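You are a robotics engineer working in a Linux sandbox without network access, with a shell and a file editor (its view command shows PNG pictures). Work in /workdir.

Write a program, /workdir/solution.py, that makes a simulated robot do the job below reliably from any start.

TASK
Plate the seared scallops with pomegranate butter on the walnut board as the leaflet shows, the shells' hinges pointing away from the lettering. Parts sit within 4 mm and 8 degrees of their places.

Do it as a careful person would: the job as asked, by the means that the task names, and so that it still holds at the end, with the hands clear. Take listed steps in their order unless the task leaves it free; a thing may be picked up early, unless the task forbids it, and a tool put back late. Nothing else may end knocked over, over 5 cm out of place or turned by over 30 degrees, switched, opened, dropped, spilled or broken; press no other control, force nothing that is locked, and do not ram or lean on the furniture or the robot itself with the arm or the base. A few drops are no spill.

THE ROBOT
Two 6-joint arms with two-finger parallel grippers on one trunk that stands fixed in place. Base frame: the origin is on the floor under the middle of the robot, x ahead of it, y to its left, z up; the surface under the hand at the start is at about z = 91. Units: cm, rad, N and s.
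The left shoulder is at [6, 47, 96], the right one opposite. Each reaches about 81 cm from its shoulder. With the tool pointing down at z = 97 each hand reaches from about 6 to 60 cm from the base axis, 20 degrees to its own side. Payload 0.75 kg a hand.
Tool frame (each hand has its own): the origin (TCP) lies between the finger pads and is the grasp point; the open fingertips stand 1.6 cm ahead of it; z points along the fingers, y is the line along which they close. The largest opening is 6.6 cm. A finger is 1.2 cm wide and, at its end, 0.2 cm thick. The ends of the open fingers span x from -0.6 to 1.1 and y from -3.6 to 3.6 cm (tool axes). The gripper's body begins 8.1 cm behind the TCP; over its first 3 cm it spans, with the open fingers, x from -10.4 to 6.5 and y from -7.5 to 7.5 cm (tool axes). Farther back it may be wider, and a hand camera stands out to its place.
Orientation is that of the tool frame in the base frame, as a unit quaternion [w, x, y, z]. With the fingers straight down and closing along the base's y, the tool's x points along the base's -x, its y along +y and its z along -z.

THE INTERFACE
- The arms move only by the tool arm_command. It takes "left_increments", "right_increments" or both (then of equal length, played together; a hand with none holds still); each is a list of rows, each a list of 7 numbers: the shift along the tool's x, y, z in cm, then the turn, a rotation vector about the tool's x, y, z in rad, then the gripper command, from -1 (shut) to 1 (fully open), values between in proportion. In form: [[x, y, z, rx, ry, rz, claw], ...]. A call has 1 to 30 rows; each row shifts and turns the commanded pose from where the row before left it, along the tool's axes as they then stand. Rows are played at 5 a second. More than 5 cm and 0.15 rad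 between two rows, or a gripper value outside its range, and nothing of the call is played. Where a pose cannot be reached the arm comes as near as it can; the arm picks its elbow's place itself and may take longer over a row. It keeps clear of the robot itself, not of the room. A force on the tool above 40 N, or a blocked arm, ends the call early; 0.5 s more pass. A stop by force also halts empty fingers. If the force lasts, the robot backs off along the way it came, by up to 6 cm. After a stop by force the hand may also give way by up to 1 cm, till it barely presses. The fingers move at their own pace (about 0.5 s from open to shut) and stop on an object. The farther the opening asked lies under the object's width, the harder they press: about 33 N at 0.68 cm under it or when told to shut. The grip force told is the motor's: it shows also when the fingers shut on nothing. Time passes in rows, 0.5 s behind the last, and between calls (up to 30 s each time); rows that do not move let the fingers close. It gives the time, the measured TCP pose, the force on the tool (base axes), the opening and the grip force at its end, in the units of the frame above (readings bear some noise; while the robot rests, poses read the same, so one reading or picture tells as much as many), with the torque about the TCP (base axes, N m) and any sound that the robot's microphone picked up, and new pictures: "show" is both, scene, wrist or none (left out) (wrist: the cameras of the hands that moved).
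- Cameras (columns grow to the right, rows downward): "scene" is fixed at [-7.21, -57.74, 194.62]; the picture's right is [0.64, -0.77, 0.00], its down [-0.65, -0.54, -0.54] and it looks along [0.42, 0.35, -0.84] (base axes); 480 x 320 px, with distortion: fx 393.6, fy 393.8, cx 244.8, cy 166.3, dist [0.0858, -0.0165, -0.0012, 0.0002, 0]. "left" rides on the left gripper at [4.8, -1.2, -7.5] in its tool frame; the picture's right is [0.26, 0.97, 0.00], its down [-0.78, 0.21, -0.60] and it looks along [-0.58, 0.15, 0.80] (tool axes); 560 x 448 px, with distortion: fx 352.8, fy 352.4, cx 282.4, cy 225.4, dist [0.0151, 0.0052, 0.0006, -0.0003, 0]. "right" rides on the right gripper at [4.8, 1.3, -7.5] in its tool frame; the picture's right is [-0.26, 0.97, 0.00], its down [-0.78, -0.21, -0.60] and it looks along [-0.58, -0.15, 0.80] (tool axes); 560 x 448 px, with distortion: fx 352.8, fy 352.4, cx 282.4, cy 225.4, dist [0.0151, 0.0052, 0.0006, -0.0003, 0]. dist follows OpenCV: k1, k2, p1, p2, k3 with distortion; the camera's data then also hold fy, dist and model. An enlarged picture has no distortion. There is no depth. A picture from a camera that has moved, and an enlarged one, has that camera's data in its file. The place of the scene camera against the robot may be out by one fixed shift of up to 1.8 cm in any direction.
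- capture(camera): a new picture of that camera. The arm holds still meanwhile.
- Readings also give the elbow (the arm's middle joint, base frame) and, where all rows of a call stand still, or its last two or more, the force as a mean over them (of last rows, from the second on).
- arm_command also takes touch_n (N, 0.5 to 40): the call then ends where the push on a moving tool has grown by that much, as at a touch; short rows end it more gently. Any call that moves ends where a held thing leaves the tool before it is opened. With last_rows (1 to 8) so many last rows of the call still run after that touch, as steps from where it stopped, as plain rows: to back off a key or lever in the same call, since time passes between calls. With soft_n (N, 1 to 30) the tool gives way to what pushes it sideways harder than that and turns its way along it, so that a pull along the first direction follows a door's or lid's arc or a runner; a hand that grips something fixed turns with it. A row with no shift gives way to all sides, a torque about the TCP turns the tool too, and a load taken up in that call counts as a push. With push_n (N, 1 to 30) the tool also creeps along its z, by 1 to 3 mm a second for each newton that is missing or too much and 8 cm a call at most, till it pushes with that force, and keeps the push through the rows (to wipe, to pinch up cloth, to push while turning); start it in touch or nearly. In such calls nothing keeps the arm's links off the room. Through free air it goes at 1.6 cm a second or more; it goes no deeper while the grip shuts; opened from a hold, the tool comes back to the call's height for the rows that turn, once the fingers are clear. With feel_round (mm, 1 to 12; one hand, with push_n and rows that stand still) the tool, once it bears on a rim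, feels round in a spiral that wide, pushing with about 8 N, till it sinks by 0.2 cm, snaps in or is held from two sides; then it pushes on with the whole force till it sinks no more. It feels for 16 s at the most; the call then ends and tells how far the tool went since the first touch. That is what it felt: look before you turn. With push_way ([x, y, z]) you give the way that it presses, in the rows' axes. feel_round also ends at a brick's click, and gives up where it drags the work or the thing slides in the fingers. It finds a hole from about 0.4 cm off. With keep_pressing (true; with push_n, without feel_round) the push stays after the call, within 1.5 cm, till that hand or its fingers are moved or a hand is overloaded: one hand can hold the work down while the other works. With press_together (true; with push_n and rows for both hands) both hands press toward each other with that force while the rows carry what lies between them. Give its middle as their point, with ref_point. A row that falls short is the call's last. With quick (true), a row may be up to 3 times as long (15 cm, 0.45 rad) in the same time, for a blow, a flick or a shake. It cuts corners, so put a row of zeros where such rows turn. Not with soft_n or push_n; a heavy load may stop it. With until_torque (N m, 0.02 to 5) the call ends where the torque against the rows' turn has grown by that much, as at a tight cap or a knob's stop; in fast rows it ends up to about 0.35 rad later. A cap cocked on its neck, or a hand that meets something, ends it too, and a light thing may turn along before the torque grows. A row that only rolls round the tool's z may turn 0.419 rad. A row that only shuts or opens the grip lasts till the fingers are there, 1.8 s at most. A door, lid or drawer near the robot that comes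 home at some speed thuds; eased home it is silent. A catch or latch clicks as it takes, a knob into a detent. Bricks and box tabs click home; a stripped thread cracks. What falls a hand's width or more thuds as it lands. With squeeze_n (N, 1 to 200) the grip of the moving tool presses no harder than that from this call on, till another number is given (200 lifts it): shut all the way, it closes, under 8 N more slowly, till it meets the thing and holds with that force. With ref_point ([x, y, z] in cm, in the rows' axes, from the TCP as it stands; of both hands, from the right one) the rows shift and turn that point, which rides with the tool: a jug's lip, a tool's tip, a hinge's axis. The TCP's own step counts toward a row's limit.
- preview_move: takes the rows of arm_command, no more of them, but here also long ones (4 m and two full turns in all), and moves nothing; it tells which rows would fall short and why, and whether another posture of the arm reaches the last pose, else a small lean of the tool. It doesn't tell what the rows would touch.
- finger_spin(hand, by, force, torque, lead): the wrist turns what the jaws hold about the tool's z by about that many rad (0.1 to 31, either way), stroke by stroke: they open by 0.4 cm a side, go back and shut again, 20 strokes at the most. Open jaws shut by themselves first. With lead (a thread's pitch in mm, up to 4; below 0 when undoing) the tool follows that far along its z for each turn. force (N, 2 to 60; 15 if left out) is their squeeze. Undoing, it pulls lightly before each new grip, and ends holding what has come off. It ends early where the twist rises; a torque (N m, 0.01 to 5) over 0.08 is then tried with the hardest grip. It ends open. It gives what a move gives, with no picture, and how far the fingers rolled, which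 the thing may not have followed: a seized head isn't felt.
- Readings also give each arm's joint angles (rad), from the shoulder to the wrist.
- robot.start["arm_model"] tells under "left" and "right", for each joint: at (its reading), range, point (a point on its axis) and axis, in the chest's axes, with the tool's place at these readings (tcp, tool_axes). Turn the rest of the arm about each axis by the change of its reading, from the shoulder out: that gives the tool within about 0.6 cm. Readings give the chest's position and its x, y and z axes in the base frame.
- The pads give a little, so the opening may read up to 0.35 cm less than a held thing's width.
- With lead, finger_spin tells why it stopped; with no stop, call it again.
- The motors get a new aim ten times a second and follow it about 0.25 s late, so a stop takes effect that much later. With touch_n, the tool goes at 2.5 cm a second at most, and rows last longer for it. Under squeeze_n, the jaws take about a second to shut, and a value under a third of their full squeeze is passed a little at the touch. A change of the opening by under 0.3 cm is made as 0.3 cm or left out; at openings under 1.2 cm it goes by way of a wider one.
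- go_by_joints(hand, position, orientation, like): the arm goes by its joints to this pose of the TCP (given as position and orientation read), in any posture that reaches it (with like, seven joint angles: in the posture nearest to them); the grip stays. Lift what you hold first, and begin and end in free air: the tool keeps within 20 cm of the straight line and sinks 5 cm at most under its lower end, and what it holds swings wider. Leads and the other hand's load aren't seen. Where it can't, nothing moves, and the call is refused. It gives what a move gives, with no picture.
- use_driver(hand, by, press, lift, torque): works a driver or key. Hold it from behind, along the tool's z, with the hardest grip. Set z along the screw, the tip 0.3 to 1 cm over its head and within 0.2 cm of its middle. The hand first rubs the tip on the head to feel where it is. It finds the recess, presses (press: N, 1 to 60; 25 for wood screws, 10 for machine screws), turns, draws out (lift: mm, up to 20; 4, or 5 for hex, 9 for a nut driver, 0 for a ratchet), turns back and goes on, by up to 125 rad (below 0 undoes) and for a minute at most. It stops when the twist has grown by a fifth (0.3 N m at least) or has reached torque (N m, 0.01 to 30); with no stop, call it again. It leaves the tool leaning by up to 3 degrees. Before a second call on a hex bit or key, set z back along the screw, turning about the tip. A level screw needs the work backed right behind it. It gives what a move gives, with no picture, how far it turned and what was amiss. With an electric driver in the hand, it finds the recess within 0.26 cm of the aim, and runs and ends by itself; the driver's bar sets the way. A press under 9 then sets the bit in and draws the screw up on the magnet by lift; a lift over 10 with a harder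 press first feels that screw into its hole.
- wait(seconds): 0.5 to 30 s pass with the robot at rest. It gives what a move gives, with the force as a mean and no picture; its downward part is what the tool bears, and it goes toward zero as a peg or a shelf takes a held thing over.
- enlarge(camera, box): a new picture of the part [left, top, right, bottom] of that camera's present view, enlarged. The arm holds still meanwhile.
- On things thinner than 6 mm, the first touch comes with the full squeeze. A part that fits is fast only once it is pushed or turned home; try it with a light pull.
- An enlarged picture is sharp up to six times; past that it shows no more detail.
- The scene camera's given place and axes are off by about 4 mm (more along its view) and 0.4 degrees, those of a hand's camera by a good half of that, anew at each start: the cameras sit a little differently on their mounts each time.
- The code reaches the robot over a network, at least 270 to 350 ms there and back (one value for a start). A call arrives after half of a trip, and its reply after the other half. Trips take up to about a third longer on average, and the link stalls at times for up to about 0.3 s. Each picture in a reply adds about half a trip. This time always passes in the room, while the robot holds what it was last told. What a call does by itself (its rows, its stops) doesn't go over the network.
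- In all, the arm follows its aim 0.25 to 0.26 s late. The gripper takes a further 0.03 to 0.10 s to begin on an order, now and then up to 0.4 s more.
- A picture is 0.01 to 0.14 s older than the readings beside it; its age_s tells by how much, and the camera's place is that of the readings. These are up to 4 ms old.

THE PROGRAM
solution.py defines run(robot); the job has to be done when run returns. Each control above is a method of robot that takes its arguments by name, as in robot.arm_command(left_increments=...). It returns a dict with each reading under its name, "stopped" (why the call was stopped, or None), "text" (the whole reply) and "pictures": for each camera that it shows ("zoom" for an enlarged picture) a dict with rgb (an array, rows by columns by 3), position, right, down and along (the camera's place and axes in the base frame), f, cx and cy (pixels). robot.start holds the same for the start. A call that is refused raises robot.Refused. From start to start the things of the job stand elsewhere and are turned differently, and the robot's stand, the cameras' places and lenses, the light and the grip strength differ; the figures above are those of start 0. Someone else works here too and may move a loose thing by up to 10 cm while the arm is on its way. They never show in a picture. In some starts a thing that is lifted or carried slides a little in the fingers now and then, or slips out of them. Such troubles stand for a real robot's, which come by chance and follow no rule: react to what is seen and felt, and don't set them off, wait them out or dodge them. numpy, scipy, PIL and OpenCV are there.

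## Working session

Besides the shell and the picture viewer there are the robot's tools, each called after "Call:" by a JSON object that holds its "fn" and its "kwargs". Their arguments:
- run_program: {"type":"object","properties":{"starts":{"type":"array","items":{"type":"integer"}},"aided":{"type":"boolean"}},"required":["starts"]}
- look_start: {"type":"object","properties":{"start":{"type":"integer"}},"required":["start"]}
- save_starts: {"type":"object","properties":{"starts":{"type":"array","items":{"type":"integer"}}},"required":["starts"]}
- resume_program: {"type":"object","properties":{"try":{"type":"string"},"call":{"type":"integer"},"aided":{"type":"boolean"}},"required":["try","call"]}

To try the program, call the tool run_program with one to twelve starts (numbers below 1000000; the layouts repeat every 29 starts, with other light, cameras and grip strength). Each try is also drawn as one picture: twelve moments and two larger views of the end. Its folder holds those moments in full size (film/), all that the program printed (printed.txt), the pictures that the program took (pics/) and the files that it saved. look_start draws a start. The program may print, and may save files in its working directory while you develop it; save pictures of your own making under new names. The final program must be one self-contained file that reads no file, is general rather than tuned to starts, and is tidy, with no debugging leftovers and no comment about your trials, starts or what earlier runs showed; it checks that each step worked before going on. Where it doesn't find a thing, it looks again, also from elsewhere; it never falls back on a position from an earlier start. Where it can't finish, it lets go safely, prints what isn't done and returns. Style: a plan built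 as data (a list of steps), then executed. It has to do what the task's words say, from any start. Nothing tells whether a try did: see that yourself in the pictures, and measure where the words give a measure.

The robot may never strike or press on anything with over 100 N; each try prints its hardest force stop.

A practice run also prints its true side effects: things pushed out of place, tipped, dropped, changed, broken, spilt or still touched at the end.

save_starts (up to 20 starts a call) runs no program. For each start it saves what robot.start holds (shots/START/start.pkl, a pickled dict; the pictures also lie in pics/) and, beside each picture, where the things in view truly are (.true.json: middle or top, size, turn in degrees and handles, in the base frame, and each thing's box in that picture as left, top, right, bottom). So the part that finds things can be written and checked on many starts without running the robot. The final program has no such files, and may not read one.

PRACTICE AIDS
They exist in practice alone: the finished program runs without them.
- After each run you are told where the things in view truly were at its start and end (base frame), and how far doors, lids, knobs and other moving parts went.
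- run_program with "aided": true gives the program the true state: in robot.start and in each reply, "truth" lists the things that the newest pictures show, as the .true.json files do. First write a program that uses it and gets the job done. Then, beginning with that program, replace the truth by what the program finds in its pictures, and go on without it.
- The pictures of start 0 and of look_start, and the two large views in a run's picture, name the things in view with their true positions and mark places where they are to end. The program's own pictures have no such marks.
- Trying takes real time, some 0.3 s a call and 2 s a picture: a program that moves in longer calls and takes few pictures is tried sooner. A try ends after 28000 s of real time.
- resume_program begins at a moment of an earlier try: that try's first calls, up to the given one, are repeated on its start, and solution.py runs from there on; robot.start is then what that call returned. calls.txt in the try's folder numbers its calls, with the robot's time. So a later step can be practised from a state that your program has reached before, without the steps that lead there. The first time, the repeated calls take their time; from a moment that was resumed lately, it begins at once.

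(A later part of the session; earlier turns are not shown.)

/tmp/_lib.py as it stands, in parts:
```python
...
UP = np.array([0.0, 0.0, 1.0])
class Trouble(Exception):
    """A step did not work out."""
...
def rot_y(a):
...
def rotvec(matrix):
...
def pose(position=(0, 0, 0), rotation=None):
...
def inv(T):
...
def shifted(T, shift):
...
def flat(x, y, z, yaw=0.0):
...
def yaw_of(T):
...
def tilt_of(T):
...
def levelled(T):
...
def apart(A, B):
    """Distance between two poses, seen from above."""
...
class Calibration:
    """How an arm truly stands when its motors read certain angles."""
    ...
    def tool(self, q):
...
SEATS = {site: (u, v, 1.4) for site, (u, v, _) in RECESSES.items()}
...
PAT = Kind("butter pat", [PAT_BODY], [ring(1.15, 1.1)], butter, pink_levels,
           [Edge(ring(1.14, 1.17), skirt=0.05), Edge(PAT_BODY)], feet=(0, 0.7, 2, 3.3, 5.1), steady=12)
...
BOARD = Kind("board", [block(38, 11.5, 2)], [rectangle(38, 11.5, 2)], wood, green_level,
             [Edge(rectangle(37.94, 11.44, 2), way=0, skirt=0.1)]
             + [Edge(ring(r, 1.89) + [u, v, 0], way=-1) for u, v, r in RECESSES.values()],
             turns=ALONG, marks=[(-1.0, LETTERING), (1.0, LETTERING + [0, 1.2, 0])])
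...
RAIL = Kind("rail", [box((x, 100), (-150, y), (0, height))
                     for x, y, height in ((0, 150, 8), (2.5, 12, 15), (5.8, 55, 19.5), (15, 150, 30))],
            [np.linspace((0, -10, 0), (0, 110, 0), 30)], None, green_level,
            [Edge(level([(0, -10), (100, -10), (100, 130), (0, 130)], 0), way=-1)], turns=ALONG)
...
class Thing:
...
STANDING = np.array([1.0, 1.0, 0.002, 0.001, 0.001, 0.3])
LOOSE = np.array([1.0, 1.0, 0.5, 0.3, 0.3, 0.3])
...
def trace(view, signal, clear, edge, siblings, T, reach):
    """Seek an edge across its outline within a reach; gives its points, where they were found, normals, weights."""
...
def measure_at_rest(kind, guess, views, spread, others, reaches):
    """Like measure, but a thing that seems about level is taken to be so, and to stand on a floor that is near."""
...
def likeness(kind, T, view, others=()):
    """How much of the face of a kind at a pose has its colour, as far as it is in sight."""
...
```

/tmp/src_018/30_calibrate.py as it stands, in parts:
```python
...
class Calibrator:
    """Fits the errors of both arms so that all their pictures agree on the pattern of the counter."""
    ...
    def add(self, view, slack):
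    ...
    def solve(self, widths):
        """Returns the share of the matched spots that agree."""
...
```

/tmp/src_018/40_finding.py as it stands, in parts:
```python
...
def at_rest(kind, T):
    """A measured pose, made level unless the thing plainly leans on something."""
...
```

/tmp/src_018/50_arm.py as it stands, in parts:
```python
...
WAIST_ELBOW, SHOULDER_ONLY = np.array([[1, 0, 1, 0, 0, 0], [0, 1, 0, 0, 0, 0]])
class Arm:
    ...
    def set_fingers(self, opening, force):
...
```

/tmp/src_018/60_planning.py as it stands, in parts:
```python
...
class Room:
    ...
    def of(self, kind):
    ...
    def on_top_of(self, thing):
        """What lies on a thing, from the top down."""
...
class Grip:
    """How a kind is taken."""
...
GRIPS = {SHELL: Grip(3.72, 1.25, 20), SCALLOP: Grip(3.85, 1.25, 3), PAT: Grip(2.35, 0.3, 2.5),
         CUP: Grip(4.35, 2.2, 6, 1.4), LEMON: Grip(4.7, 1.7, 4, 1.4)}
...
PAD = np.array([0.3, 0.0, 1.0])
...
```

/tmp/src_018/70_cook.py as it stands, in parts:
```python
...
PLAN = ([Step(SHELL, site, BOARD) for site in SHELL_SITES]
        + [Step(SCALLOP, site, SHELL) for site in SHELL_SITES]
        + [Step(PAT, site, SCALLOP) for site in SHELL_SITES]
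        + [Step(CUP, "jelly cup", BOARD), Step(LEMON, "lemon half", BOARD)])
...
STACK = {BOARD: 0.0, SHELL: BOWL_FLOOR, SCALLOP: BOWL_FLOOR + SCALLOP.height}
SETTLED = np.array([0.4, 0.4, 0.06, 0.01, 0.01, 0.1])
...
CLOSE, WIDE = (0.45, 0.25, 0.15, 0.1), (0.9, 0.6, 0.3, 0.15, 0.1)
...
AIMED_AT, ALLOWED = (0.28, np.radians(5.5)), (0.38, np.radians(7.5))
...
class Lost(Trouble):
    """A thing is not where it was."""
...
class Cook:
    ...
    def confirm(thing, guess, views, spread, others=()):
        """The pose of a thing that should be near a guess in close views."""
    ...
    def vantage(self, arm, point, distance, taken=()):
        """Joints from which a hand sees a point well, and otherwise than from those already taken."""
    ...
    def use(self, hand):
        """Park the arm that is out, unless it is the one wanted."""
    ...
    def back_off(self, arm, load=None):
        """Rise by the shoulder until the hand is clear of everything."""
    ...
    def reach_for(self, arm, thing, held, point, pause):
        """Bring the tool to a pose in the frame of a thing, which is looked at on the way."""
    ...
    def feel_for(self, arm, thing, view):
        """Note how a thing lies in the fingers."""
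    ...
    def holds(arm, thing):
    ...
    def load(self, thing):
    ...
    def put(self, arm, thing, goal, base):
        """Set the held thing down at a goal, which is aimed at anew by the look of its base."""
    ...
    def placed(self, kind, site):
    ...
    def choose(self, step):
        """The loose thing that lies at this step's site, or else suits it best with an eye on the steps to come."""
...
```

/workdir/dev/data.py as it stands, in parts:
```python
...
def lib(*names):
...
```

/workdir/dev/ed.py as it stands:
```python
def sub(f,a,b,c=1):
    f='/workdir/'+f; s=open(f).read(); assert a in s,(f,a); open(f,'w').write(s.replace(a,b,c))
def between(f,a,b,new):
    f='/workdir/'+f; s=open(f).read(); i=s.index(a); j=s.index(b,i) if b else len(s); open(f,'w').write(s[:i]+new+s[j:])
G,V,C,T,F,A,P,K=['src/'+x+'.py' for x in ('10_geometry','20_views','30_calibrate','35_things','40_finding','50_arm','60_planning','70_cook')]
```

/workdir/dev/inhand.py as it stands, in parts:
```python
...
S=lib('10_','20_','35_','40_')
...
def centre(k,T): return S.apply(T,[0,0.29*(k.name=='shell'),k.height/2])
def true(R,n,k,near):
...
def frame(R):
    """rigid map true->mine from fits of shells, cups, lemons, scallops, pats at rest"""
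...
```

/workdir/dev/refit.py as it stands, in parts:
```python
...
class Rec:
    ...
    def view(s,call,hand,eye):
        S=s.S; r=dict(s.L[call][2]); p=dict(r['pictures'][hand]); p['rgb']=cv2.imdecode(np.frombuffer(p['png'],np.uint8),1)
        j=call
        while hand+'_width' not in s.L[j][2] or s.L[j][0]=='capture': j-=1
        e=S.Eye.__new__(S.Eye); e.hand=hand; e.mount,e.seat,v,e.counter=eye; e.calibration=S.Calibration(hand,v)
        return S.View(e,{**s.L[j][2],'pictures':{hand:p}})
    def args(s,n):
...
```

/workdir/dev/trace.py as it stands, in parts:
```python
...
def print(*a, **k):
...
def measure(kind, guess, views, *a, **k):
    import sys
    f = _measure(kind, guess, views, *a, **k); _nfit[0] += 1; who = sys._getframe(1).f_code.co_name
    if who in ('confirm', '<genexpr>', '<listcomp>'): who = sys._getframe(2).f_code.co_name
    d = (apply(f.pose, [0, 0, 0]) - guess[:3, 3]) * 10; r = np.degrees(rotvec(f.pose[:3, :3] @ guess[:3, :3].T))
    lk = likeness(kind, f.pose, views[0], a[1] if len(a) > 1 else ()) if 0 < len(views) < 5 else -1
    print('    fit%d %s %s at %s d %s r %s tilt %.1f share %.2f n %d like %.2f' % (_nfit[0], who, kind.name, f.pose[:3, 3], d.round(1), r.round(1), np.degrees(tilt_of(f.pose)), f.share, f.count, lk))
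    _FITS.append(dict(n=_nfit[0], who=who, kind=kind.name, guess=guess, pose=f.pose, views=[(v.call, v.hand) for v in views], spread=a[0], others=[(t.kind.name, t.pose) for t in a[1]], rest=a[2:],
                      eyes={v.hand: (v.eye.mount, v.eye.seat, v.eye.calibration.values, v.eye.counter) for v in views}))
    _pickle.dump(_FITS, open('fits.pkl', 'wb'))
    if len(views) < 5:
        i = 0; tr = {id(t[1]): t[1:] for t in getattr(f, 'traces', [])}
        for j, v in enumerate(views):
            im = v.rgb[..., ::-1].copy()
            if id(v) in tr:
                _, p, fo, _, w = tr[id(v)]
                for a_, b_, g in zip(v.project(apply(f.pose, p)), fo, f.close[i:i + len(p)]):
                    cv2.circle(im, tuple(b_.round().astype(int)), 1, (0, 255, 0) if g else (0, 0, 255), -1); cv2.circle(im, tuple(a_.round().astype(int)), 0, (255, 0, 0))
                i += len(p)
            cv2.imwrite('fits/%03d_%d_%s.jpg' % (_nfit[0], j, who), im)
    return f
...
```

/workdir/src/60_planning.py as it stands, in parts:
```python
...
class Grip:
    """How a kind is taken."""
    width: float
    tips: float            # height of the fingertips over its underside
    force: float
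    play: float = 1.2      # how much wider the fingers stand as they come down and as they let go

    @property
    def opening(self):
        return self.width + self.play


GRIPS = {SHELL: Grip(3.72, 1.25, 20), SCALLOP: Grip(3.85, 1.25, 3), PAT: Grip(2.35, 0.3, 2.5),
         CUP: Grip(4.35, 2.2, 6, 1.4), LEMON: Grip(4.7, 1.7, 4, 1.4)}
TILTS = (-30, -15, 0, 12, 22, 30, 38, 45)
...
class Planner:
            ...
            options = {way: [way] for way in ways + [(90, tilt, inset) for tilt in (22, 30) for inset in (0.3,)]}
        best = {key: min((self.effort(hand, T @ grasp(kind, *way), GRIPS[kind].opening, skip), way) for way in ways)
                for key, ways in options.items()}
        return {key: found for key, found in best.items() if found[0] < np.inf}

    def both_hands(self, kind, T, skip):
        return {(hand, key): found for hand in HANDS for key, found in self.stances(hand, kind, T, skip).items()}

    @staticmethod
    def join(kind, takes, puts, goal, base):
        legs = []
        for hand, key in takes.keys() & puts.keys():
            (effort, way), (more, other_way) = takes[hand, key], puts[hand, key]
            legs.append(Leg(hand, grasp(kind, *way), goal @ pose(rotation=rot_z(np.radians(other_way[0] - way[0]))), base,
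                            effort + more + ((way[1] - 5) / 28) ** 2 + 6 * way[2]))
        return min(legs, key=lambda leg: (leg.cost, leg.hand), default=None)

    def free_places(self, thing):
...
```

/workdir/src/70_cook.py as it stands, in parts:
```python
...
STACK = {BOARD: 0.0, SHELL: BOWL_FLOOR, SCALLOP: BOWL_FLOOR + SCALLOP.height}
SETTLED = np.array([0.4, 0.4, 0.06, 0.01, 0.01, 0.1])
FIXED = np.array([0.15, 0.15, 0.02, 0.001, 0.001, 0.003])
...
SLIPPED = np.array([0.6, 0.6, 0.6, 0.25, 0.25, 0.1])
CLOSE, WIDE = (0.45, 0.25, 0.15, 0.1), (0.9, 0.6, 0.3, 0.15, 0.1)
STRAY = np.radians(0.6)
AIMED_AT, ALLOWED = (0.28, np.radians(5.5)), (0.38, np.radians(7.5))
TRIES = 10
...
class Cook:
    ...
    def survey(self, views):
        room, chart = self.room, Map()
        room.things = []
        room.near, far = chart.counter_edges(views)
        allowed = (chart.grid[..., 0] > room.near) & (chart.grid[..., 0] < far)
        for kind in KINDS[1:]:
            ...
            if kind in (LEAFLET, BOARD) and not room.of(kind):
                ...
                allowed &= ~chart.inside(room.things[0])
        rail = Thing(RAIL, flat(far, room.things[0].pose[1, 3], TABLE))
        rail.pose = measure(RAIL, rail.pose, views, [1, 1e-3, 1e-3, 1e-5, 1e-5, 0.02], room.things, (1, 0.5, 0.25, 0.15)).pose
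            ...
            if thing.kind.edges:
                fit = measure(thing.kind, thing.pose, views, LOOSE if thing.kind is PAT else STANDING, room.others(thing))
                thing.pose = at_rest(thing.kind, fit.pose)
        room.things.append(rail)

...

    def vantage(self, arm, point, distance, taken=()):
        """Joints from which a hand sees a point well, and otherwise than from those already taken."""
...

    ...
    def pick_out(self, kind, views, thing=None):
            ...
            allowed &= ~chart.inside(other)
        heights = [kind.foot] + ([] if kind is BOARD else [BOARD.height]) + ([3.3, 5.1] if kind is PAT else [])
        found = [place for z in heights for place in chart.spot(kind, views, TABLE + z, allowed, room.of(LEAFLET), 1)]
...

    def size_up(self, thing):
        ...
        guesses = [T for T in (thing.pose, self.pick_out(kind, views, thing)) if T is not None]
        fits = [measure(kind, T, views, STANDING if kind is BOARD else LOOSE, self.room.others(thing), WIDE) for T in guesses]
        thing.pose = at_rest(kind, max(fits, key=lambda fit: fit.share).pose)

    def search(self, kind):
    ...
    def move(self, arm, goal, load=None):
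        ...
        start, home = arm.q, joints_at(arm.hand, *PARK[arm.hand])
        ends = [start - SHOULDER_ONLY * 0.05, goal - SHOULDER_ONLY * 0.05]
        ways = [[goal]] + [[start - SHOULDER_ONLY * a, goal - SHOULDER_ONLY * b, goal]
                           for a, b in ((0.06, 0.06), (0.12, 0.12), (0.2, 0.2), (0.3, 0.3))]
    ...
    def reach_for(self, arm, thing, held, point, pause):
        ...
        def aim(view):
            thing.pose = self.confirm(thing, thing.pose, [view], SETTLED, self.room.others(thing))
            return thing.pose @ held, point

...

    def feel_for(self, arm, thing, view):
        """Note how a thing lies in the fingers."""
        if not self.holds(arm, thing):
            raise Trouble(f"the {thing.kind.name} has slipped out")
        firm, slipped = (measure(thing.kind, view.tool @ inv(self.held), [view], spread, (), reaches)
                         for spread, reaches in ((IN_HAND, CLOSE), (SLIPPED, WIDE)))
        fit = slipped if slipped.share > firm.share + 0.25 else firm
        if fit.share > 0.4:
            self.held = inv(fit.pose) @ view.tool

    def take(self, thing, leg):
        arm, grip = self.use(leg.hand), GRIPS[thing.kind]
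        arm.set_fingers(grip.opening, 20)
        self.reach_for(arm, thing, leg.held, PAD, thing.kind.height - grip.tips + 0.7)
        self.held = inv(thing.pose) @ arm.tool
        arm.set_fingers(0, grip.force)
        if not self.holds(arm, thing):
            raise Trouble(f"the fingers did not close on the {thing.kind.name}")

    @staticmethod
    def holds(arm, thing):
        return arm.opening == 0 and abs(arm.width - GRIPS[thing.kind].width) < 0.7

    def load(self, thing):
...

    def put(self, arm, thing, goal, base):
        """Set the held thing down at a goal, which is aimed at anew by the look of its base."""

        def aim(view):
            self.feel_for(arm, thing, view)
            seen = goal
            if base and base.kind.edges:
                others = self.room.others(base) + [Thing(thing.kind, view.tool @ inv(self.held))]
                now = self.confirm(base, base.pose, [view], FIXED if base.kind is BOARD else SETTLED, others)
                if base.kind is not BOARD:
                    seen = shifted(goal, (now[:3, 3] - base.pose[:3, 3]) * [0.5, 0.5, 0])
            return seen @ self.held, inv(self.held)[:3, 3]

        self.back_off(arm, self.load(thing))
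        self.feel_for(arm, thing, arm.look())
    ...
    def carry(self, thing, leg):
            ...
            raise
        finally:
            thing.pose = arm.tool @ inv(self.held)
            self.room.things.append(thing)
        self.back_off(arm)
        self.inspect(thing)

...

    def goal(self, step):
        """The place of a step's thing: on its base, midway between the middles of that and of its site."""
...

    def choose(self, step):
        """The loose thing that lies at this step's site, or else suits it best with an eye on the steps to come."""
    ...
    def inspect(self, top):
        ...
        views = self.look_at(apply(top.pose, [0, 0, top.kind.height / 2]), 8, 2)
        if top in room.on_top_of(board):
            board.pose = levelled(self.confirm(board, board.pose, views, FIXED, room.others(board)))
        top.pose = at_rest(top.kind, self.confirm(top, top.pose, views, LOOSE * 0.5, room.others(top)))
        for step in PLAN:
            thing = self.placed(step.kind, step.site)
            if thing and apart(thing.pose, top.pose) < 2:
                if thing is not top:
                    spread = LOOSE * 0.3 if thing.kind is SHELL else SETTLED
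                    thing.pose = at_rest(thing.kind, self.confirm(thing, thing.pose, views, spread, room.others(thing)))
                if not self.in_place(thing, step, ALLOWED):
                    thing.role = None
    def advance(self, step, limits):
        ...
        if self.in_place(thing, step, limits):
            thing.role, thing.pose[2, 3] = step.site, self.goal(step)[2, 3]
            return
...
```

```bash
cd /workdir/dev; python3 - <<'E'
from ed import *
between(K,"SETTLED = ","CLOSE, WIDE",'''KNOWN = np.array([0.1, 0.1, 0.1, 0.01, 0.01, 0.1])
FIXED = np.array([0.05, 0.05, 0.001, 0.001, 0.001, 0.002])
''')
sub(K,"AIMED_AT, ALLOWED = (0.28, np.radians(5.5)), (0.38, np.radians(7.5))","AIMED_AT, ALLOWED = (0.24, np.radians(5.5)), (0.34, np.radians(7.5))")
sub(K,'''                fit = measure(thing.kind, thing.pose, views, LOOSE if thing.kind is PAT else STANDING, room.others(thing))
                thing.pose = at_rest(thing.kind, fit.pose)
''','''                spread = LOOSE if thing.kind is PAT else STANDING
                thing.pose = measure_at_rest(thing.kind, thing.pose, views, spread, room.others(thing), WIDE[1:]).pose
''')
sub(K,'''        rail = Thing(RAIL, flat(far''','''        rail = Thing(RAIL, flat(far''')
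between(K,"    @staticmethod\n    def confirm(","    def vantage(",'''    def confirm(self, thing, views, spread, method=measure, load=()):
        """The pose that close views show of a thing which should be near its known one."""
        others = self.room.others(thing) + list(load)
        fit = method(thing.kind, thing.pose, views, spread, others, CLOSE)
        alike = max(np.nan_to_num([likeness(thing.kind, fit.pose, view, others) for view in views], nan=1.0), default=1.0)
        outlined, in_sight = fit.share > 0.7, fit.count >= 20
        if (in_sight and fit.share < 0.3) or (alike < 0.3 and not (in_sight and outlined)):
            raise Lost(thing)
        return fit.pose

''')
sub(K,"heights = [kind.foot] + ([] if kind is BOARD else [BOARD.height]) + ([3.3, 5.1] if kind is PAT else [])","heights = [kind.foot] + [foot for foot in kind.feet if foot >= BOARD.height]")
sub(K,'''        fits = [measure(kind, T, views, STANDING if kind is BOARD else LOOSE, self.room.others(thing), WIDE) for T in guesses]
        thing.pose = at_rest(kind, max(fits, key=lambda fit: fit.share).pose)
''','''        fits = [measure_at_rest(kind, T, views, STANDING if kind is BOARD else LOOSE, self.room.others(thing), WIDE)
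                for T in guesses]
        thing.pose = max(fits, key=lambda fit: fit.share).pose
''')
sub(K,"        ends = [start - SHOULDER_ONLY * 0.05, goal - SHOULDER_ONLY * 0.05]\n","")
sub(K,'''            thing.pose = self.confirm(thing, thing.pose, [view], SETTLED, self.room.others(thing))
            return''','''            thing.pose, before = self.confirm(thing, [view], KNOWN), thing.pose
            if np.linalg.norm(thing.pose[:3, 3] - before[:3, 3]) > 0.33:
                raise Lost(thing)
            return''')
between(K,"    def feel_for(","    @staticmethod\n    def holds",'''    def feel_for(self, arm, thing, view):
        """Note how far a thing has slid down in the fingers, or swung about them."""
        if not self.holds(arm, thing):
            raise Trouble(f"the {thing.kind.name} has slipped out")
        T, swing = view.tool @ inv(self.held), GRIPS[thing.kind].swing
        spread = [0.02 + swing / 2, 0.02 + swing / 2, 0.4, swing, swing, swing / 5]
        fits = {drop: measure(thing.kind, shifted(T, -UP * drop), [view], spread, (), CLOSE) for drop in (0, 0.6, 1.2)}
        fit = fits[max(fits, key=lambda drop: fits[drop].share - 0.15 * (drop > 0))]
        if fit.share > 0.5:
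            self.held = inv(fit.pose) @ view.tool

    def take(self, thing, leg):
        """Close the fingers on a thing, which centres and squares it between them."""
        arm, grip = self.use(leg.hand), GRIPS[thing.kind]
        arm.set_fingers(grip.opening, 20)
        self.reach_for(arm, thing, leg.held, PAD, thing.kind.height - grip.tips + 0.7)
        arm.set_fingers(0, grip.force)
        off = inv(thing.pose @ leg.held) @ arm.tool
        self.held = leg.held @ pose(off[:3, 3] * [1, 0, 1], rot_y(rotvec(off[:3, :3])[1]))
        if not self.holds(arm, thing):
            raise Trouble(f"the fingers did not close on the {thing.kind.name}")

''')
between(K,"    def put(","        self.back_off(arm, self.load(thing))",'''    def put(self, arm, thing, goal, base):
        """Set the held thing down at a goal, if its base is still there."""

        def aim(view):
            self.feel_for(arm, thing, view)
            if base and base.kind.edges:
                seen = self.confirm(base, [view], KNOWN, load=[Thing(thing.kind, view.tool @ inv(self.held))])
                if base.kind is not BOARD and apart(seen, base.pose) > 0.33:
                    raise Lost(base)
            return goal @ self.held, inv(self.held)[:3, 3]

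''')
sub(K,'''        finally:
            thing.pose = arm.tool @ inv(self.held)
            self.room.things.append(thing)
''','''        finally:
            thing.pose = arm.tool @ inv(self.held)
            self.room.things.append(thing)
        thing.pose = flat(*thing.pose[:2, 3], leg.goal[2, 3], yaw_of(thing.pose))
''')
between(K,"    def goal(self","    def choose(",'''    def seat(self, step):
        board = self.room.of(BOARD)[0]
        return shifted(board.pose @ pose(SEATS[step.site]), UP * STACK[step.onto])

    def goal(self, step):
        """The place of a step's thing: on its base, midway between the middles of that and of its site."""
        seat, base = self.seat(step), self.placed(step.onto, step.site)
        if base and base.kind is not BOARD:
            seat[:2, 3] = (seat[:2, 3] + base.pose[:2, 3]) / 2
        return seat

    def in_place(self, thing, step, limits):
        """Whether a thing lies within the limits of both its site and its base."""
        off, base = inv(self.seat(step)) @ thing.pose, self.placed(step.onto, step.site)
        shift = max(np.linalg.norm(off[:2, 3]), apart(thing.pose, base.pose) if base and base.kind is not BOARD else 0)
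        turn = max(tilt_of(off), 0 if thing.kind.round else abs(yaw_of(off)))
        return shift < limits[0] and abs(off[2, 3]) < 0.3 and turn < limits[1]

''')
between(K,"        if top in room.on_top_of(board):","                if not self.in_place",'''        if top in room.on_top_of(board):
            board.pose = levelled(self.confirm(board, views, FIXED))
        top.pose = self.confirm(top, views, LOOSE * 0.5, measure_at_rest)
        for step in PLAN:
            thing = self.placed(step.kind, step.site)
            if thing and apart(thing.pose, top.pose) < 2:
                if thing is not top:
                    thing.pose = self.confirm(thing, views, LOOSE * 0.3, measure_at_rest)
''')
sub(K,"thing.role, thing.pose[2, 3] = step.site, self.goal(step)[2, 3]","thing.role = step.site")
sub(P,'''    play: float = 1.2 ''','''    swing: float = 0.005   # how far it may swing about the fingers, in rad
    play: float = 1.2 ''')
sub(P,"SHELL: Grip(3.72, 1.25, 20)","SHELL: Grip(3.72, 1.25, 20, swing=0.1)")
sub(P,"Grip(4.35, 2.2, 6, 1.4)","Grip(4.35, 2.2, 6, play=1.4)")
sub(P,"Grip(4.7, 1.7, 4, 1.4)","Grip(4.7, 1.7, 4, play=1.4)")
sub('dev/trace.py',"if who in ('confirm', '<genexpr>', '<listcomp>'): who = sys._getframe(2).f_code.co_name","i = 1\n    while who in ('confirm', '<genexpr>', '<listcomp>', '<dictcomp>', 'measure_at_rest'): i += 1; who = sys._getframe(i).f_code.co_name")
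E
cat > inh2.py <<'E'
from inhand import *
CL=(0.45, 0.25, 0.15, 0.1)
for run in sys.argv[2:]:
  R=Rec(S,run); print(run); M=frame(R); held=None; lastaim=0
  for n,f in sorted(R.F.items()):
    if f['who']=='inspect': held=None
    if f['kind'] not in sys.argv[1].split(','): continue
    k=R.kinds[f['kind']]
    if f['who']=='feel_for' and f['spread'][3]<0.1:
        v=R.args(n)[2][0]; t=true(R,n,k,centre(k,f['guess']))
        if t is None: continue
        if held is None:
            held=S.inv(f['guess'])@v.tool
            P=S.inv(held)
            if k.round: P[1,3]-=centre(k,P)[1]
            held=S.inv(P)
        T=v.tool@S.inv(held); swing=0.1 if k.name=='shell' else .005
        spread = [0.02 + swing / 2, 0.02 + swing / 2, 0.4, swing, swing, swing / 5]
        fits={d:S.measure(k,S.shifted(T,-S.UP*d),[v],spread,(),CL) for d in (0,.6,1.2)}
        fit = fits[max(fits, key=lambda drop: fits[drop].share - 0.15 * (drop > 0))]
        if fit.share>.5: held=S.inv(fit.pose)@v.tool
        tr=M(t['centre'])
        print(n,k.name[:7],'guess-t',((centre(k,T)-tr)*10).round(1),'old-t',((centre(k,f['pose'])-tr)*10).round(1),'fit-t',((centre(k,fit.pose)-tr)*10).round(1),'tilt',t['tilt'],'%.0f'%np.degrees(S.tilt_of(fit.pose)),np.array([x.share for x in fits.values()]))
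E
python3 inh2.py "shell,butter pat,jelly cup,lemon half,scallop" ../runs/018_start1 ../runs/018_start14
```

```text
../runs/018_start1
15 shell guess-t [ 0.5 -0.3  0. ] old-t [-0.   0.1  0.7] fit-t [ 0.4 -0.2  0.5] tilt 7 7 [0.76 0.58 0.13]
17 shell guess-t [-1.2 -0.1  0.4] old-t [-2.1 -0.4  0.8] fit-t [-1.3 -0.2  0.3] tilt 2 2 [0.83 0.85 0.31]
23 shell guess-t [ 1.3  0.3 -1.3] old-t [ 2.8  0.8 -1. ] fit-t [ 1.4  0.4 -0.4] tilt 11 12 [0.58 0.63 0.11]
25 shell guess-t [-1.4 -0.5 -0.6] old-t [-2.4 -0.7 -1.9] fit-t [-1.5 -0.5 -1.1] tilt 4 2 [0.78 0.8  0.37]
34 shell guess-t [-1.3  2.6 12. ] old-t [-2.8  2.7 12. ] fit-t [-1.5  2.1  1.4] tilt 12 12 [0.49 0.79 0.81]
36 shell guess-t [-1.  -0.1 -2.8] old-t [-3.8 -0.8  3.2] fit-t [-1.  -0.3  0.2] tilt 6 7 [0.79 0.3  0.32]
39 shell guess-t [-1.8  0.   0.3] old-t [-4.6 -0.8  3.2] fit-t [-1.9 -0.1  0.7] tilt 3 4 [0.83 0.77 0.36]
45 scallop guess-t [-0.  -0.5 -1.6] old-t [ 1.5 -0.5 -0.3] fit-t [ 0.  -0.5  0.8] tilt 7 6 [0.59 0.58 0.67]
47 scallop guess-t [-0.   0.1  0.7] old-t [ 0.2 -0.1 -1.2] fit-t [ 0.   0.1 -0.6] tilt 2 2 [0.73 0.75 0.36]
54 scallop guess-t [ 0.3 -0.  -0.5] old-t [ 0.   0.3 -0.2] fit-t [  0.4  -0.  -10.3] tilt 5 5 [0.47 0.62 0.68]
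56 scallop guess-t [ -0.4   0.4 -11. ] old-t [ 0.5  0.1 -1.4] fit-t [ -0.3   0.4 -10.5] tilt 2 2 [0.53 0.33 0.22]
63 scallop guess-t [-1.   1.1 -0.8] old-t [ 0.5  0.5 -0.6] fit-t [-1.   1.1  0.1] tilt 5 5 [0.59 0.47 0.37]
65 scallop guess-t [-0.7  0.9  0.4] old-t [ 0.3 -0.4 -0.8] fit-t [-0.8  0.8  0.6] tilt 2 2 [0.46 0.41 0.29]
68 scallop guess-t [-0.8  0.3  0.9] old-t [ 1.3 -1.3 -2.8] fit-t [-0.8  0.3  0.5] tilt 12 12 [0.67 0.67 0.63]
75 scallop guess-t [ 0.2 -0.1 -3.8] old-t [ 3.2 -1.9 -2.8] fit-t [ 0.2 -0.  -0.8] tilt 3 3 [0.68 0.44 0.38]
77 scallop guess-t [ 0.4 -0.5 -1.1] old-t [ 3.1 -1.  -2.4] fit-t [ 0.4 -0.4 -1. ] tilt 1 1 [0.54 0.54 0.44]
84 scallop guess-t [-0.3 -0.2 -3.6] old-t [ 2.7 -2.5 -2.4] fit-t [-0.3 -0.2  0.1] tilt 3 3 [0.56 0.19 0.24]
86 scallop guess-t [-0.6 -0.6  0.4] old-t [ 1.3 -2.1 -1.8] fit-t [-0.6 -0.6  0.2] tilt 1 1 [0.67 0.59 0.23]
93 scallop guess-t [ 0.7 -0.2 -4.1] old-t [ 3.5 -2.1 -3. ] fit-t [ 0.7 -0.1 -0.7] tilt 3 3 [0.48 0.25 0.3 ]
95 scallop guess-t [ 0.  -0.3 -3.8] old-t [ 1.5 -1.1 -2.1] fit-t [ 0.1 -0.3 -1. ] tilt 1 1 [0.57 0.19 0.24]
102 butter  guess-t [ 0.2 -0.8 -1.9] old-t [ 1.2 -2.7 -1.9] fit-t [ 0.2 -0.8 -0.8] tilt 23 25 [0.68 0.66 0.28]
104 butter  guess-t [ 1.7 -0.1 -0.4] old-t [ 2.9 -0.7 -1.3] fit-t [ 1.7 -0.1 -0.4] tilt 2 4 [0.7  0.68 0.47]
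112 butter  guess-t [-0.1 -1.  -1.7] old-t [ 0.7 -1.2 -1.5] fit-t [-0.1 -0.9 -0.8] tilt 4 4 [0.83 0.81 0.27]
114 butter  guess-t [ 1.1 -0.4 -0.9] old-t [ 1.2 -0.2 -1.1] fit-t [ 1.1 -0.4 -1.1] tilt 2 2 [0.81 0.79 0.38]
122 butter  guess-t [5.  1.5 0. ] old-t [6.2 1.7 0.2] fit-t [5.1 1.5 0.6] tilt 6 5 [0.98 0.43 0.48]
124 butter  guess-t [ 1.4  1.3 -5. ] old-t [ 2.   1.6 -5.5] fit-t [ 1.4  1.3 -5.2] tilt 3 1 [0.93 0.91 0.5 ]
132 butter  guess-t [-1.5  1.2 -1.5] old-t [ 0.3 -0.3 -1.1] fit-t [-1.5  1.2  1.3] tilt 4 4 [0.86 0.45 0.38]
134 butter  guess-t [-0.7  0.6  1.5] old-t [ 1.  -0.4 -0.7] fit-t [-0.7  0.6  1.4] tilt 3 2 [0.81 0.81 0.35]
142 jelly c guess-t [ 1.   0.5 -2.1] old-t [ 1.8 -0.2 -1.5] fit-t [ 1.   0.5 -1.1] tilt 13 12 [0.78 0.16 0.16]
144 jelly c guess-t [-0.1  0.3 -4.1] old-t [ 1.2  2.2 -4.4] fit-t [-0.1  0.3 -4.2] tilt 3 2 [0.68 0.16 0.16]
150 lemon h guess-t [ 1.5  0.7 -1.6] old-t [ 2.3  0.8 -1.8] fit-t [ 1.5  0.7 -1.2] tilt 14 13 [0.93 0.93 0.34]
152 lemon h guess-t [ 1.3  0.5 -2.5] old-t [ 2.1  1.3 -3.6] fit-t [ 1.3  0.5 -2.6] tilt 2 1 [0.96 0.87 0.57]
../runs/018_start14
18 shell guess-t [-1.1 -0.2 -0.2] old-t [-1.5 -0.5 -0.1] fit-t [-1.1 -0.2 -0.3] tilt 4 5 [0.85 0.35 0.22]
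20 shell guess-t [-1.3  0.7  0.4] old-t [-1.8  0.6  0.5] fit-t [-1.3  0.7  0.3] tilt 2 2 [0.83 0.43 0.21]
26 shell guess-t [ 0.2 -0.5 -0.5] old-t [-1.6  1.2  0.4] fit-t [ 0.3 -0.3  0.3] tilt 6 5 [0.58 0.55 0.26]
28 shell guess-t [ 0.8 -0.1  0.9] old-t [-1.6 -0.1  1.1] fit-t [ 0.6 -0.1  0.2] tilt 2 1 [0.83 0.85 0.23]
34 shell guess-t [-0.4 -2.  -0.7] old-t [ 0.5 -0.7  0.2] fit-t [-0.2 -1.7 -0.1] tilt 6 7 [0.81 0.73 0.16]
36 shell guess-t [0.3 1.1 0.4] old-t [-1.4 -0.   1. ] fit-t [0.  0.7 0.4] tilt 1 2 [0.83 0.81 0.35]
45 scallop guess-t [-0.5  0.4 -1.4] old-t [ 2.8 -0.1 -0.6] fit-t [-0.5  0.5  1.7] tilt 6 6 [0.32 0.4  0.26]
47 scallop guess-t [-0.3  0.4  3.4] old-t [-3.3  0.   2. ] fit-t [-0.3  0.4 -0.4] tilt 1 1 [0.79 0.76 0.76]
50 scallop guess-t [ 0.4  0.7 -0.6] old-t [ 3.   1.1 -1.2] fit-t [0.4 0.7 0.4] tilt 9 9 [0.68 0.68 0.42]
57 scallop guess-t [ 0.4  0.3 -1.5] old-t [ 2.3  0.5 -0.7] fit-t [0.4 0.4 0.5] tilt 7 6 [0.52 0.45 0.42]
59 scallop guess-t [0.3 0.6 0.9] old-t [ 1.6  1.4 -0.2] fit-t [0.3 0.6 1. ] tilt 1 1 [0.54 0.58 0.33]
66 scallop guess-t [ 0.8  0.5 -0.2] old-t [1.7 0.8 0.1] fit-t [0.8 0.5 0.2] tilt 5 5 [0.48 0.37 0.47]
68 scallop guess-t [ 0.9  0.4 -0.3] old-t [1.3 0.  0.3] fit-t [0.9 0.4 0.5] tilt 1 1 [0.75 0.74 0.29]
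75 butter  guess-t [ 1.3 -0.6  0. ] old-t [ 1.6 -0.4 -0.7] fit-t [ 1.3 -0.6 -0.7] tilt 3 3 [0.86 0.86 0.43]
77 butter  guess-t [ 0.7 -0.4 -1.3] old-t [ 0.4 -0.2 -1. ] fit-t [ 0.7 -0.4 -1.4] tilt 2 2 [0.93 0.91 0.47]
85 butter  guess-t [ 1.3  0.5 -1.1] old-t [ 3.7 -0.7 -1. ] fit-t [1.4 0.5 0.4] tilt 20 15 [0.69 0.57 0.53]
87 butter  guess-t [0.8 0.9 0.2] old-t [ 2.6 -0.  -0.9] fit-t [ 0.8  0.9 -0.2] tilt 1 3 [0.82 0.81 0.56]
95 butter  guess-t [-0.3  0.3 -0.7] old-t [ 1.  -0.3 -0.9] fit-t [-0.3  0.3  0.4] tilt 4 4 [0.82 0.79 0.51]
97 butter  guess-t [-0.5  0.2  0.3] old-t [ 0.9 -0.2 -1.2] fit-t [-0.5  0.2  0.3] tilt 0 0 [0.9  0.88 0.65]
105 butter  guess-t [ 0.8 -1.2  0.3] old-t [ 1.4 -1.9 -0. ] fit-t [ 0.9 -1.2  0.3] tilt 2 2 [0.94 0.45 0.57]
107 butter  guess-t [ 2.  -0.6 -0.2] old-t [ 1.9 -0.4 -0.3] fit-t [ 2.  -0.6 -0.4] tilt 2 2 [0.87 0.89 0.57]
115 jelly c guess-t [-0.7  0.5 -0.9] old-t [-0.7  0.6 -1.1] fit-t [-0.7  0.5 -0.9] tilt 11 11 [0.82 0.09 0.2 ]
117 jelly c guess-t [ 0.1 -0.9 11.1] old-t [-0.7 -1.7 10.3] fit-t [ 0.1 -0.9 -0.6] tilt 0 1 [0.16 0.15 0.6 ]
124 lemon h guess-t [-0.2  0.4 -0.6] old-t [ 0.2 -0.2 -0.5] fit-t [-0.1  0.4 -0.2] tilt 8 8 [1.   1.   0.23]
126 lemon h guess-t [ 0.2 -0.1  0.4] old-t [1.  0.5 0.1] fit-t [ 0.3 -0.1  0.5] tilt 1 1 [0.84 0.84 0.15]
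```

```bash
cd /workdir/dev; grep -n "carry\|TRUE" ../runs/018_start1/printed.txt | tail -42 | grep -v "shell off\|scallop off" | cut -c1-170; cat > recal.py <<'E'
from refit import *
S=lib('10_','20_','30_','35_','40_')
run=sys.argv[1]; R=Rec(S,run)
eyes={}
for f in R.F.values():
    for h,e in f['eyes'].items(): eyes[h]=e
calls=[(i,h) for i,(n,k,r) in enumerate(R.L) if n=='capture' for h in r['pictures'] if h!='scene']
V=[R.view(i,h,eyes[h]) for i,h in calls]
E={h:[v for v in V if v.hand==h][0].eye for h in S.HANDS}
for v in V: v.eye=E[v.hand]
C=S.Calibrator(E); old={h:E[h].calibration for h in S.HANDS}
use=[(c,v) for c,v in zip(calls,V) if len(V)>0 and (V.index(v)<22 or v.hand=='right' or V.index(v)%3==0)]
for j,(c,v) in enumerate(use): C.add(v,4.0 if j<22 else 1.5)
print(len(C.matches),C.solve([8,4,2,1,.5,.5,.5]))
M=np.array(C.matches)[:,:2].astype(int); res=np.abs(C.res).reshape(-1,2).max(1)
for h in S.HANDS: print(h,'\n',old[h].values/S.Calibration.SPREAD,'\n',E[h].calibration.values/S.Calibration.SPREAD)
for j,(c,v) in enumerate(use):
    m=(M==j).any(1)
    if v.hand=='right': print(c,v.tool[:3,3].round(0),v.q,'n',m.sum(),'res %.2f'%(np.median(res[m]) if m.any() else 0),'shift',((v.tool-old[v.hand].tool(v.q))[:3,3]*10).round(1))
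E
time python3 recal.py ../runs/018_start1
```

```text
171:[348] carry butter pat left cost 2.2 last at [ 26.2 -12.3  93.4] span 54 h -99 t 21 -> at [42.7 25.6 98.2] span 40 h -27 t 22
190:  TRUE shell 1 pat off mm [ 0.1 -4.3] foot/top [5.1 6.3] yaw 180.0 tilt 0
191:[378] carry butter pat left cost 1.8 last at [25.2  4.7 92.9] span 45 h -63 t 12 -> at [42.8 16.8 98.1] span 48 h -36 t 12
210:  TRUE shell 2 pat off mm [ 0.8 -1.8] foot/top [5.1 6.3] yaw 62.0 tilt 0
211:[408] carry butter pat right cost 4.1 last at [ 29.  -18.4  93.1] span 28 h 27 t 38 -> at [42.4  7.9 98.1] span 56 h 62 t 38
229:  TRUE shell 3 pat off mm [ 2.7 -4.2] foot/top [5.1 6.3] yaw 262.0 tilt 0
231:[440] carry butter pat left cost 1.8 last at [42.3  7.9 98.2] span 53 h -45 t 12 -> at [42.7  8.1 98.1] span 53 h -36 t 12
249:  TRUE shell 3 pat off mm [-0.4 -2.3] foot/top [5.1 6.3] yaw -89.0 tilt 0
251:[466] carry jelly cup right cost 3.6 last at [ 47.4 -16.7  94.9] span 50 h -35 t 45 -> at [44.   0.2 96.3] span 49 h 62 t 45
264:  TRUE jelly cup cup off mm [-1.7  0.7] foot/top [1.4 5.1] yaw 98.0 tilt 0
265:[505] carry lemon half right cost 0.8 last at [ 40.8 -13.3  94.4] span 48 h 9 t 12 -> at [40.  -4.2 95.8] span 54 h 54 t 12
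278:  TRUE lemon half lemon off mm [1.2 0.6] foot/top [1.4 4.4] yaw -44.0 tilt 0
289:  TRUE shell 1 pat off mm [ 0.1 -4.3] foot/top [5.1 6.3] yaw 180.0 tilt 0
299:  TRUE shell 2 pat off mm [ 0.8 -1.8] foot/top [5.1 6.3] yaw 62.0 tilt 0
308:  TRUE shell 3 pat off mm [-0.4 -2.3] foot/top [5.1 6.3] yaw -89.0 tilt 0
313:  TRUE jelly cup cup off mm [-1.7  0.7] foot/top [1.4 5.1] yaw 98.0 tilt 0
317:  TRUE lemon half lemon off mm [1.2 0.6] foot/top [1.4 4.4] yaw -44.0 tilt 0
322:  TRUE shell 3 pat off mm [-0.4 -2.3] foot/top [5.1 6.3] yaw -89.0 tilt 0
325:  TRUE shell 1 pat off mm [ 0.1 -4.3] foot/top [5.1 6.3] yaw 180.0 tilt 0
328:  TRUE shell 2 pat off mm [ 0.8 -1.8] foot/top [5.1 6.3] yaw 62.0 tilt 0
329:  TRUE jelly cup cup off mm [-1.7  0.7] foot/top [1.4 5.1] yaw 98.0 tilt 0
330:  TRUE lemon half lemon off mm [1.2 0.6] foot/top [1.4 4.4] yaw -44.0 tilt 0
8060 0.8086848635235732
left 
 [ 0.34  0.06  0.18 -0.2   0.14  0.9  -0.05  0.26  0.49 -0.27 -0.26  0.04  0.23 -0.32 -0.45 -0.1  -0.45  0.38 -0.87  0.39  0.07] 
 [ 0.27  0.    0.31 -0.2   0.14  0.9   0.02 -0.49  0.21 -0.17  0.2   0.13  0.07 -0.24 -0.48  0.07 -0.55  0.11 -0.84  0.33  0.08]
right 
 [-0.03  0.37 -0.61  0.34  0.31 -1.04  0.64  0.95 -0.88  0.75  0.26 -0.04 -0.12  0.54 -0.5  -1.41  0.23  0.68 -0.84  0.31 -0.09] 
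 [-0.04  0.03 -0.22  0.33  0.13 -1.05 -0.07  0.12 -0.09 -0.28 -0.2  -0.13 -0.06 -0.09  0.27 -0.51  0.5  -0.69 -0.71 -0.03 -0.09]
(29, 'right') [ 20. -32. 114.] [ 0.77 -0.43  1.72  0.06  1.92  0.7 ] n 302 res 0.14 shift [-1.7 -0.4 -0.7]
(31, 'right') [ 23. -20. 113.] [ 0.95 -0.1   1.45  0.09  1.83  1.24] n 560 res 0.16 shift [-1.5 -0.7  0.3]
(33, 'right') [ 24. -22. 112.] [ 0.95 -0.14  1.53 -0.    1.76 -0.44] n 662 res 0.16 shift [-1.3 -1.4  0.1]
(35, 'right') [ 26.  -8. 112.] [1.09 0.32 0.93 0.   1.89 0.92] n 646 res 0.18 shift [-1.3 -0.9  1.8]
(37, 'right') [ 30.  -6. 109.] [1.04 0.46 0.81 0.   1.88 2.26] n 549 res 0.15 shift [-0.9 -0.2  2.2]
(39, 'right') [ 34.  -9. 109.] [0.94 0.46 0.83 0.   1.87 1.56] n 582 res 0.17 shift [-1.4 -0.3  2. ]
(41, 'right') [ 30.   2. 109.] [ 1.13  0.51  0.76 -0.05  1.57  0.17] n 335 res 3.03 shift [-1.1 -1.1  3. ]
(43, 'right') [ 36.  -5. 109.] [ 1.    0.5   0.76 -0.12  1.72  0.62] n 556 res 0.38 shift [-1.5 -0.7  2.4]
(45, 'right') [ 22.  -3. 109.] [1.22 0.47 0.78 0.   1.91 1.31] n 640 res 0.16 shift [-1.1 -0.7  2.5]
(47, 'right') [ 28. -10. 111.] [1.02 0.23 1.11 0.03 1.73 2.77] n 506 res 0.14 shift [-0.7 -0.5  1.6]
(414, 'right') [ 29. -18.  94.] [ 1.1  -0.19  2.37 -0.84  0.49  1.32] n 0 res 0.00 shift [-4.1 -0.9 -0.4]
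(423, 'right') [ 29. -18.  97.] [ 1.1  -0.24  2.37 -0.91  0.49  1.39] n 93 res 0.16 shift [-4.2 -0.9 -0.7]
(428, 'right') [ 42.   8. 100.] [ 0.96  0.62  1.04  0.08  0.75 -0.12] n 0 res 0.00 shift [-1.3 -1.3  4.2]
(474, 'right') [ 47. -17.  97.] [ 0.91  0.48  1.38 -0.83  1.31  1.84] n 0 res 0.00 shift [-2.7  0.3  0.7]
(483, 'right') [ 47. -18. 106.] [ 0.91  0.32  1.38 -0.85  1.32  1.85] n 0 res 0.00 shift [-2.5  0.3  0.5]
(489, 'right') [44. -0. 98.] [ 0.84  0.41  1.51  0.41  0.42 -0.52] n 0 res 0.00 shift [-1.1 -2.3  3.1]
(502, 'right') [ 41.  -1. 103.] [ 1.01  0.56  0.94 -0.28  1.28 -2.39] n 475 res 0.19 shift [-0.9 -0.4  3.4]
(505, 'right') [ 44.  -3. 101.] [ 0.78  0.56  0.98  0.24  1.24 -0.59] n 0 res 0.00 shift [-1.  -1.4  2.9]
(510, 'right') [ 41. -13.  97.] [ 0.83  0.3   1.5  -0.16  1.13  0.77] n 177 res 0.23 shift [-2.3 -0.6  1.7]
(517, 'right') [ 40. -14. 106.] [ 0.83  0.11  1.5  -0.17  1.12  0.78] n 149 res 0.21 shift [-2.2 -0.6  1.5]
(522, 'right') [40. -4. 97.] [ 0.9   0.49  1.19 -0.02  1.21  0.01] n 101 res 0.30 shift [-1.7 -1.   2.7]
(530, 'right') [ 39.  -6. 102.] [ 0.89  0.45  1.1   0.01  1.37 -0.11] n 112 res 0.33 shift [-1.5 -1.1  2.4]
(533, 'right') [ 41.  -6. 103.] [0.8  0.64 0.74 0.18 1.67 1.93] n 438 res 0.17 shift [-0.9 -0.1  2.8]
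real	0m19.888s
user	0m17.910s
sys	0m1.891s
```

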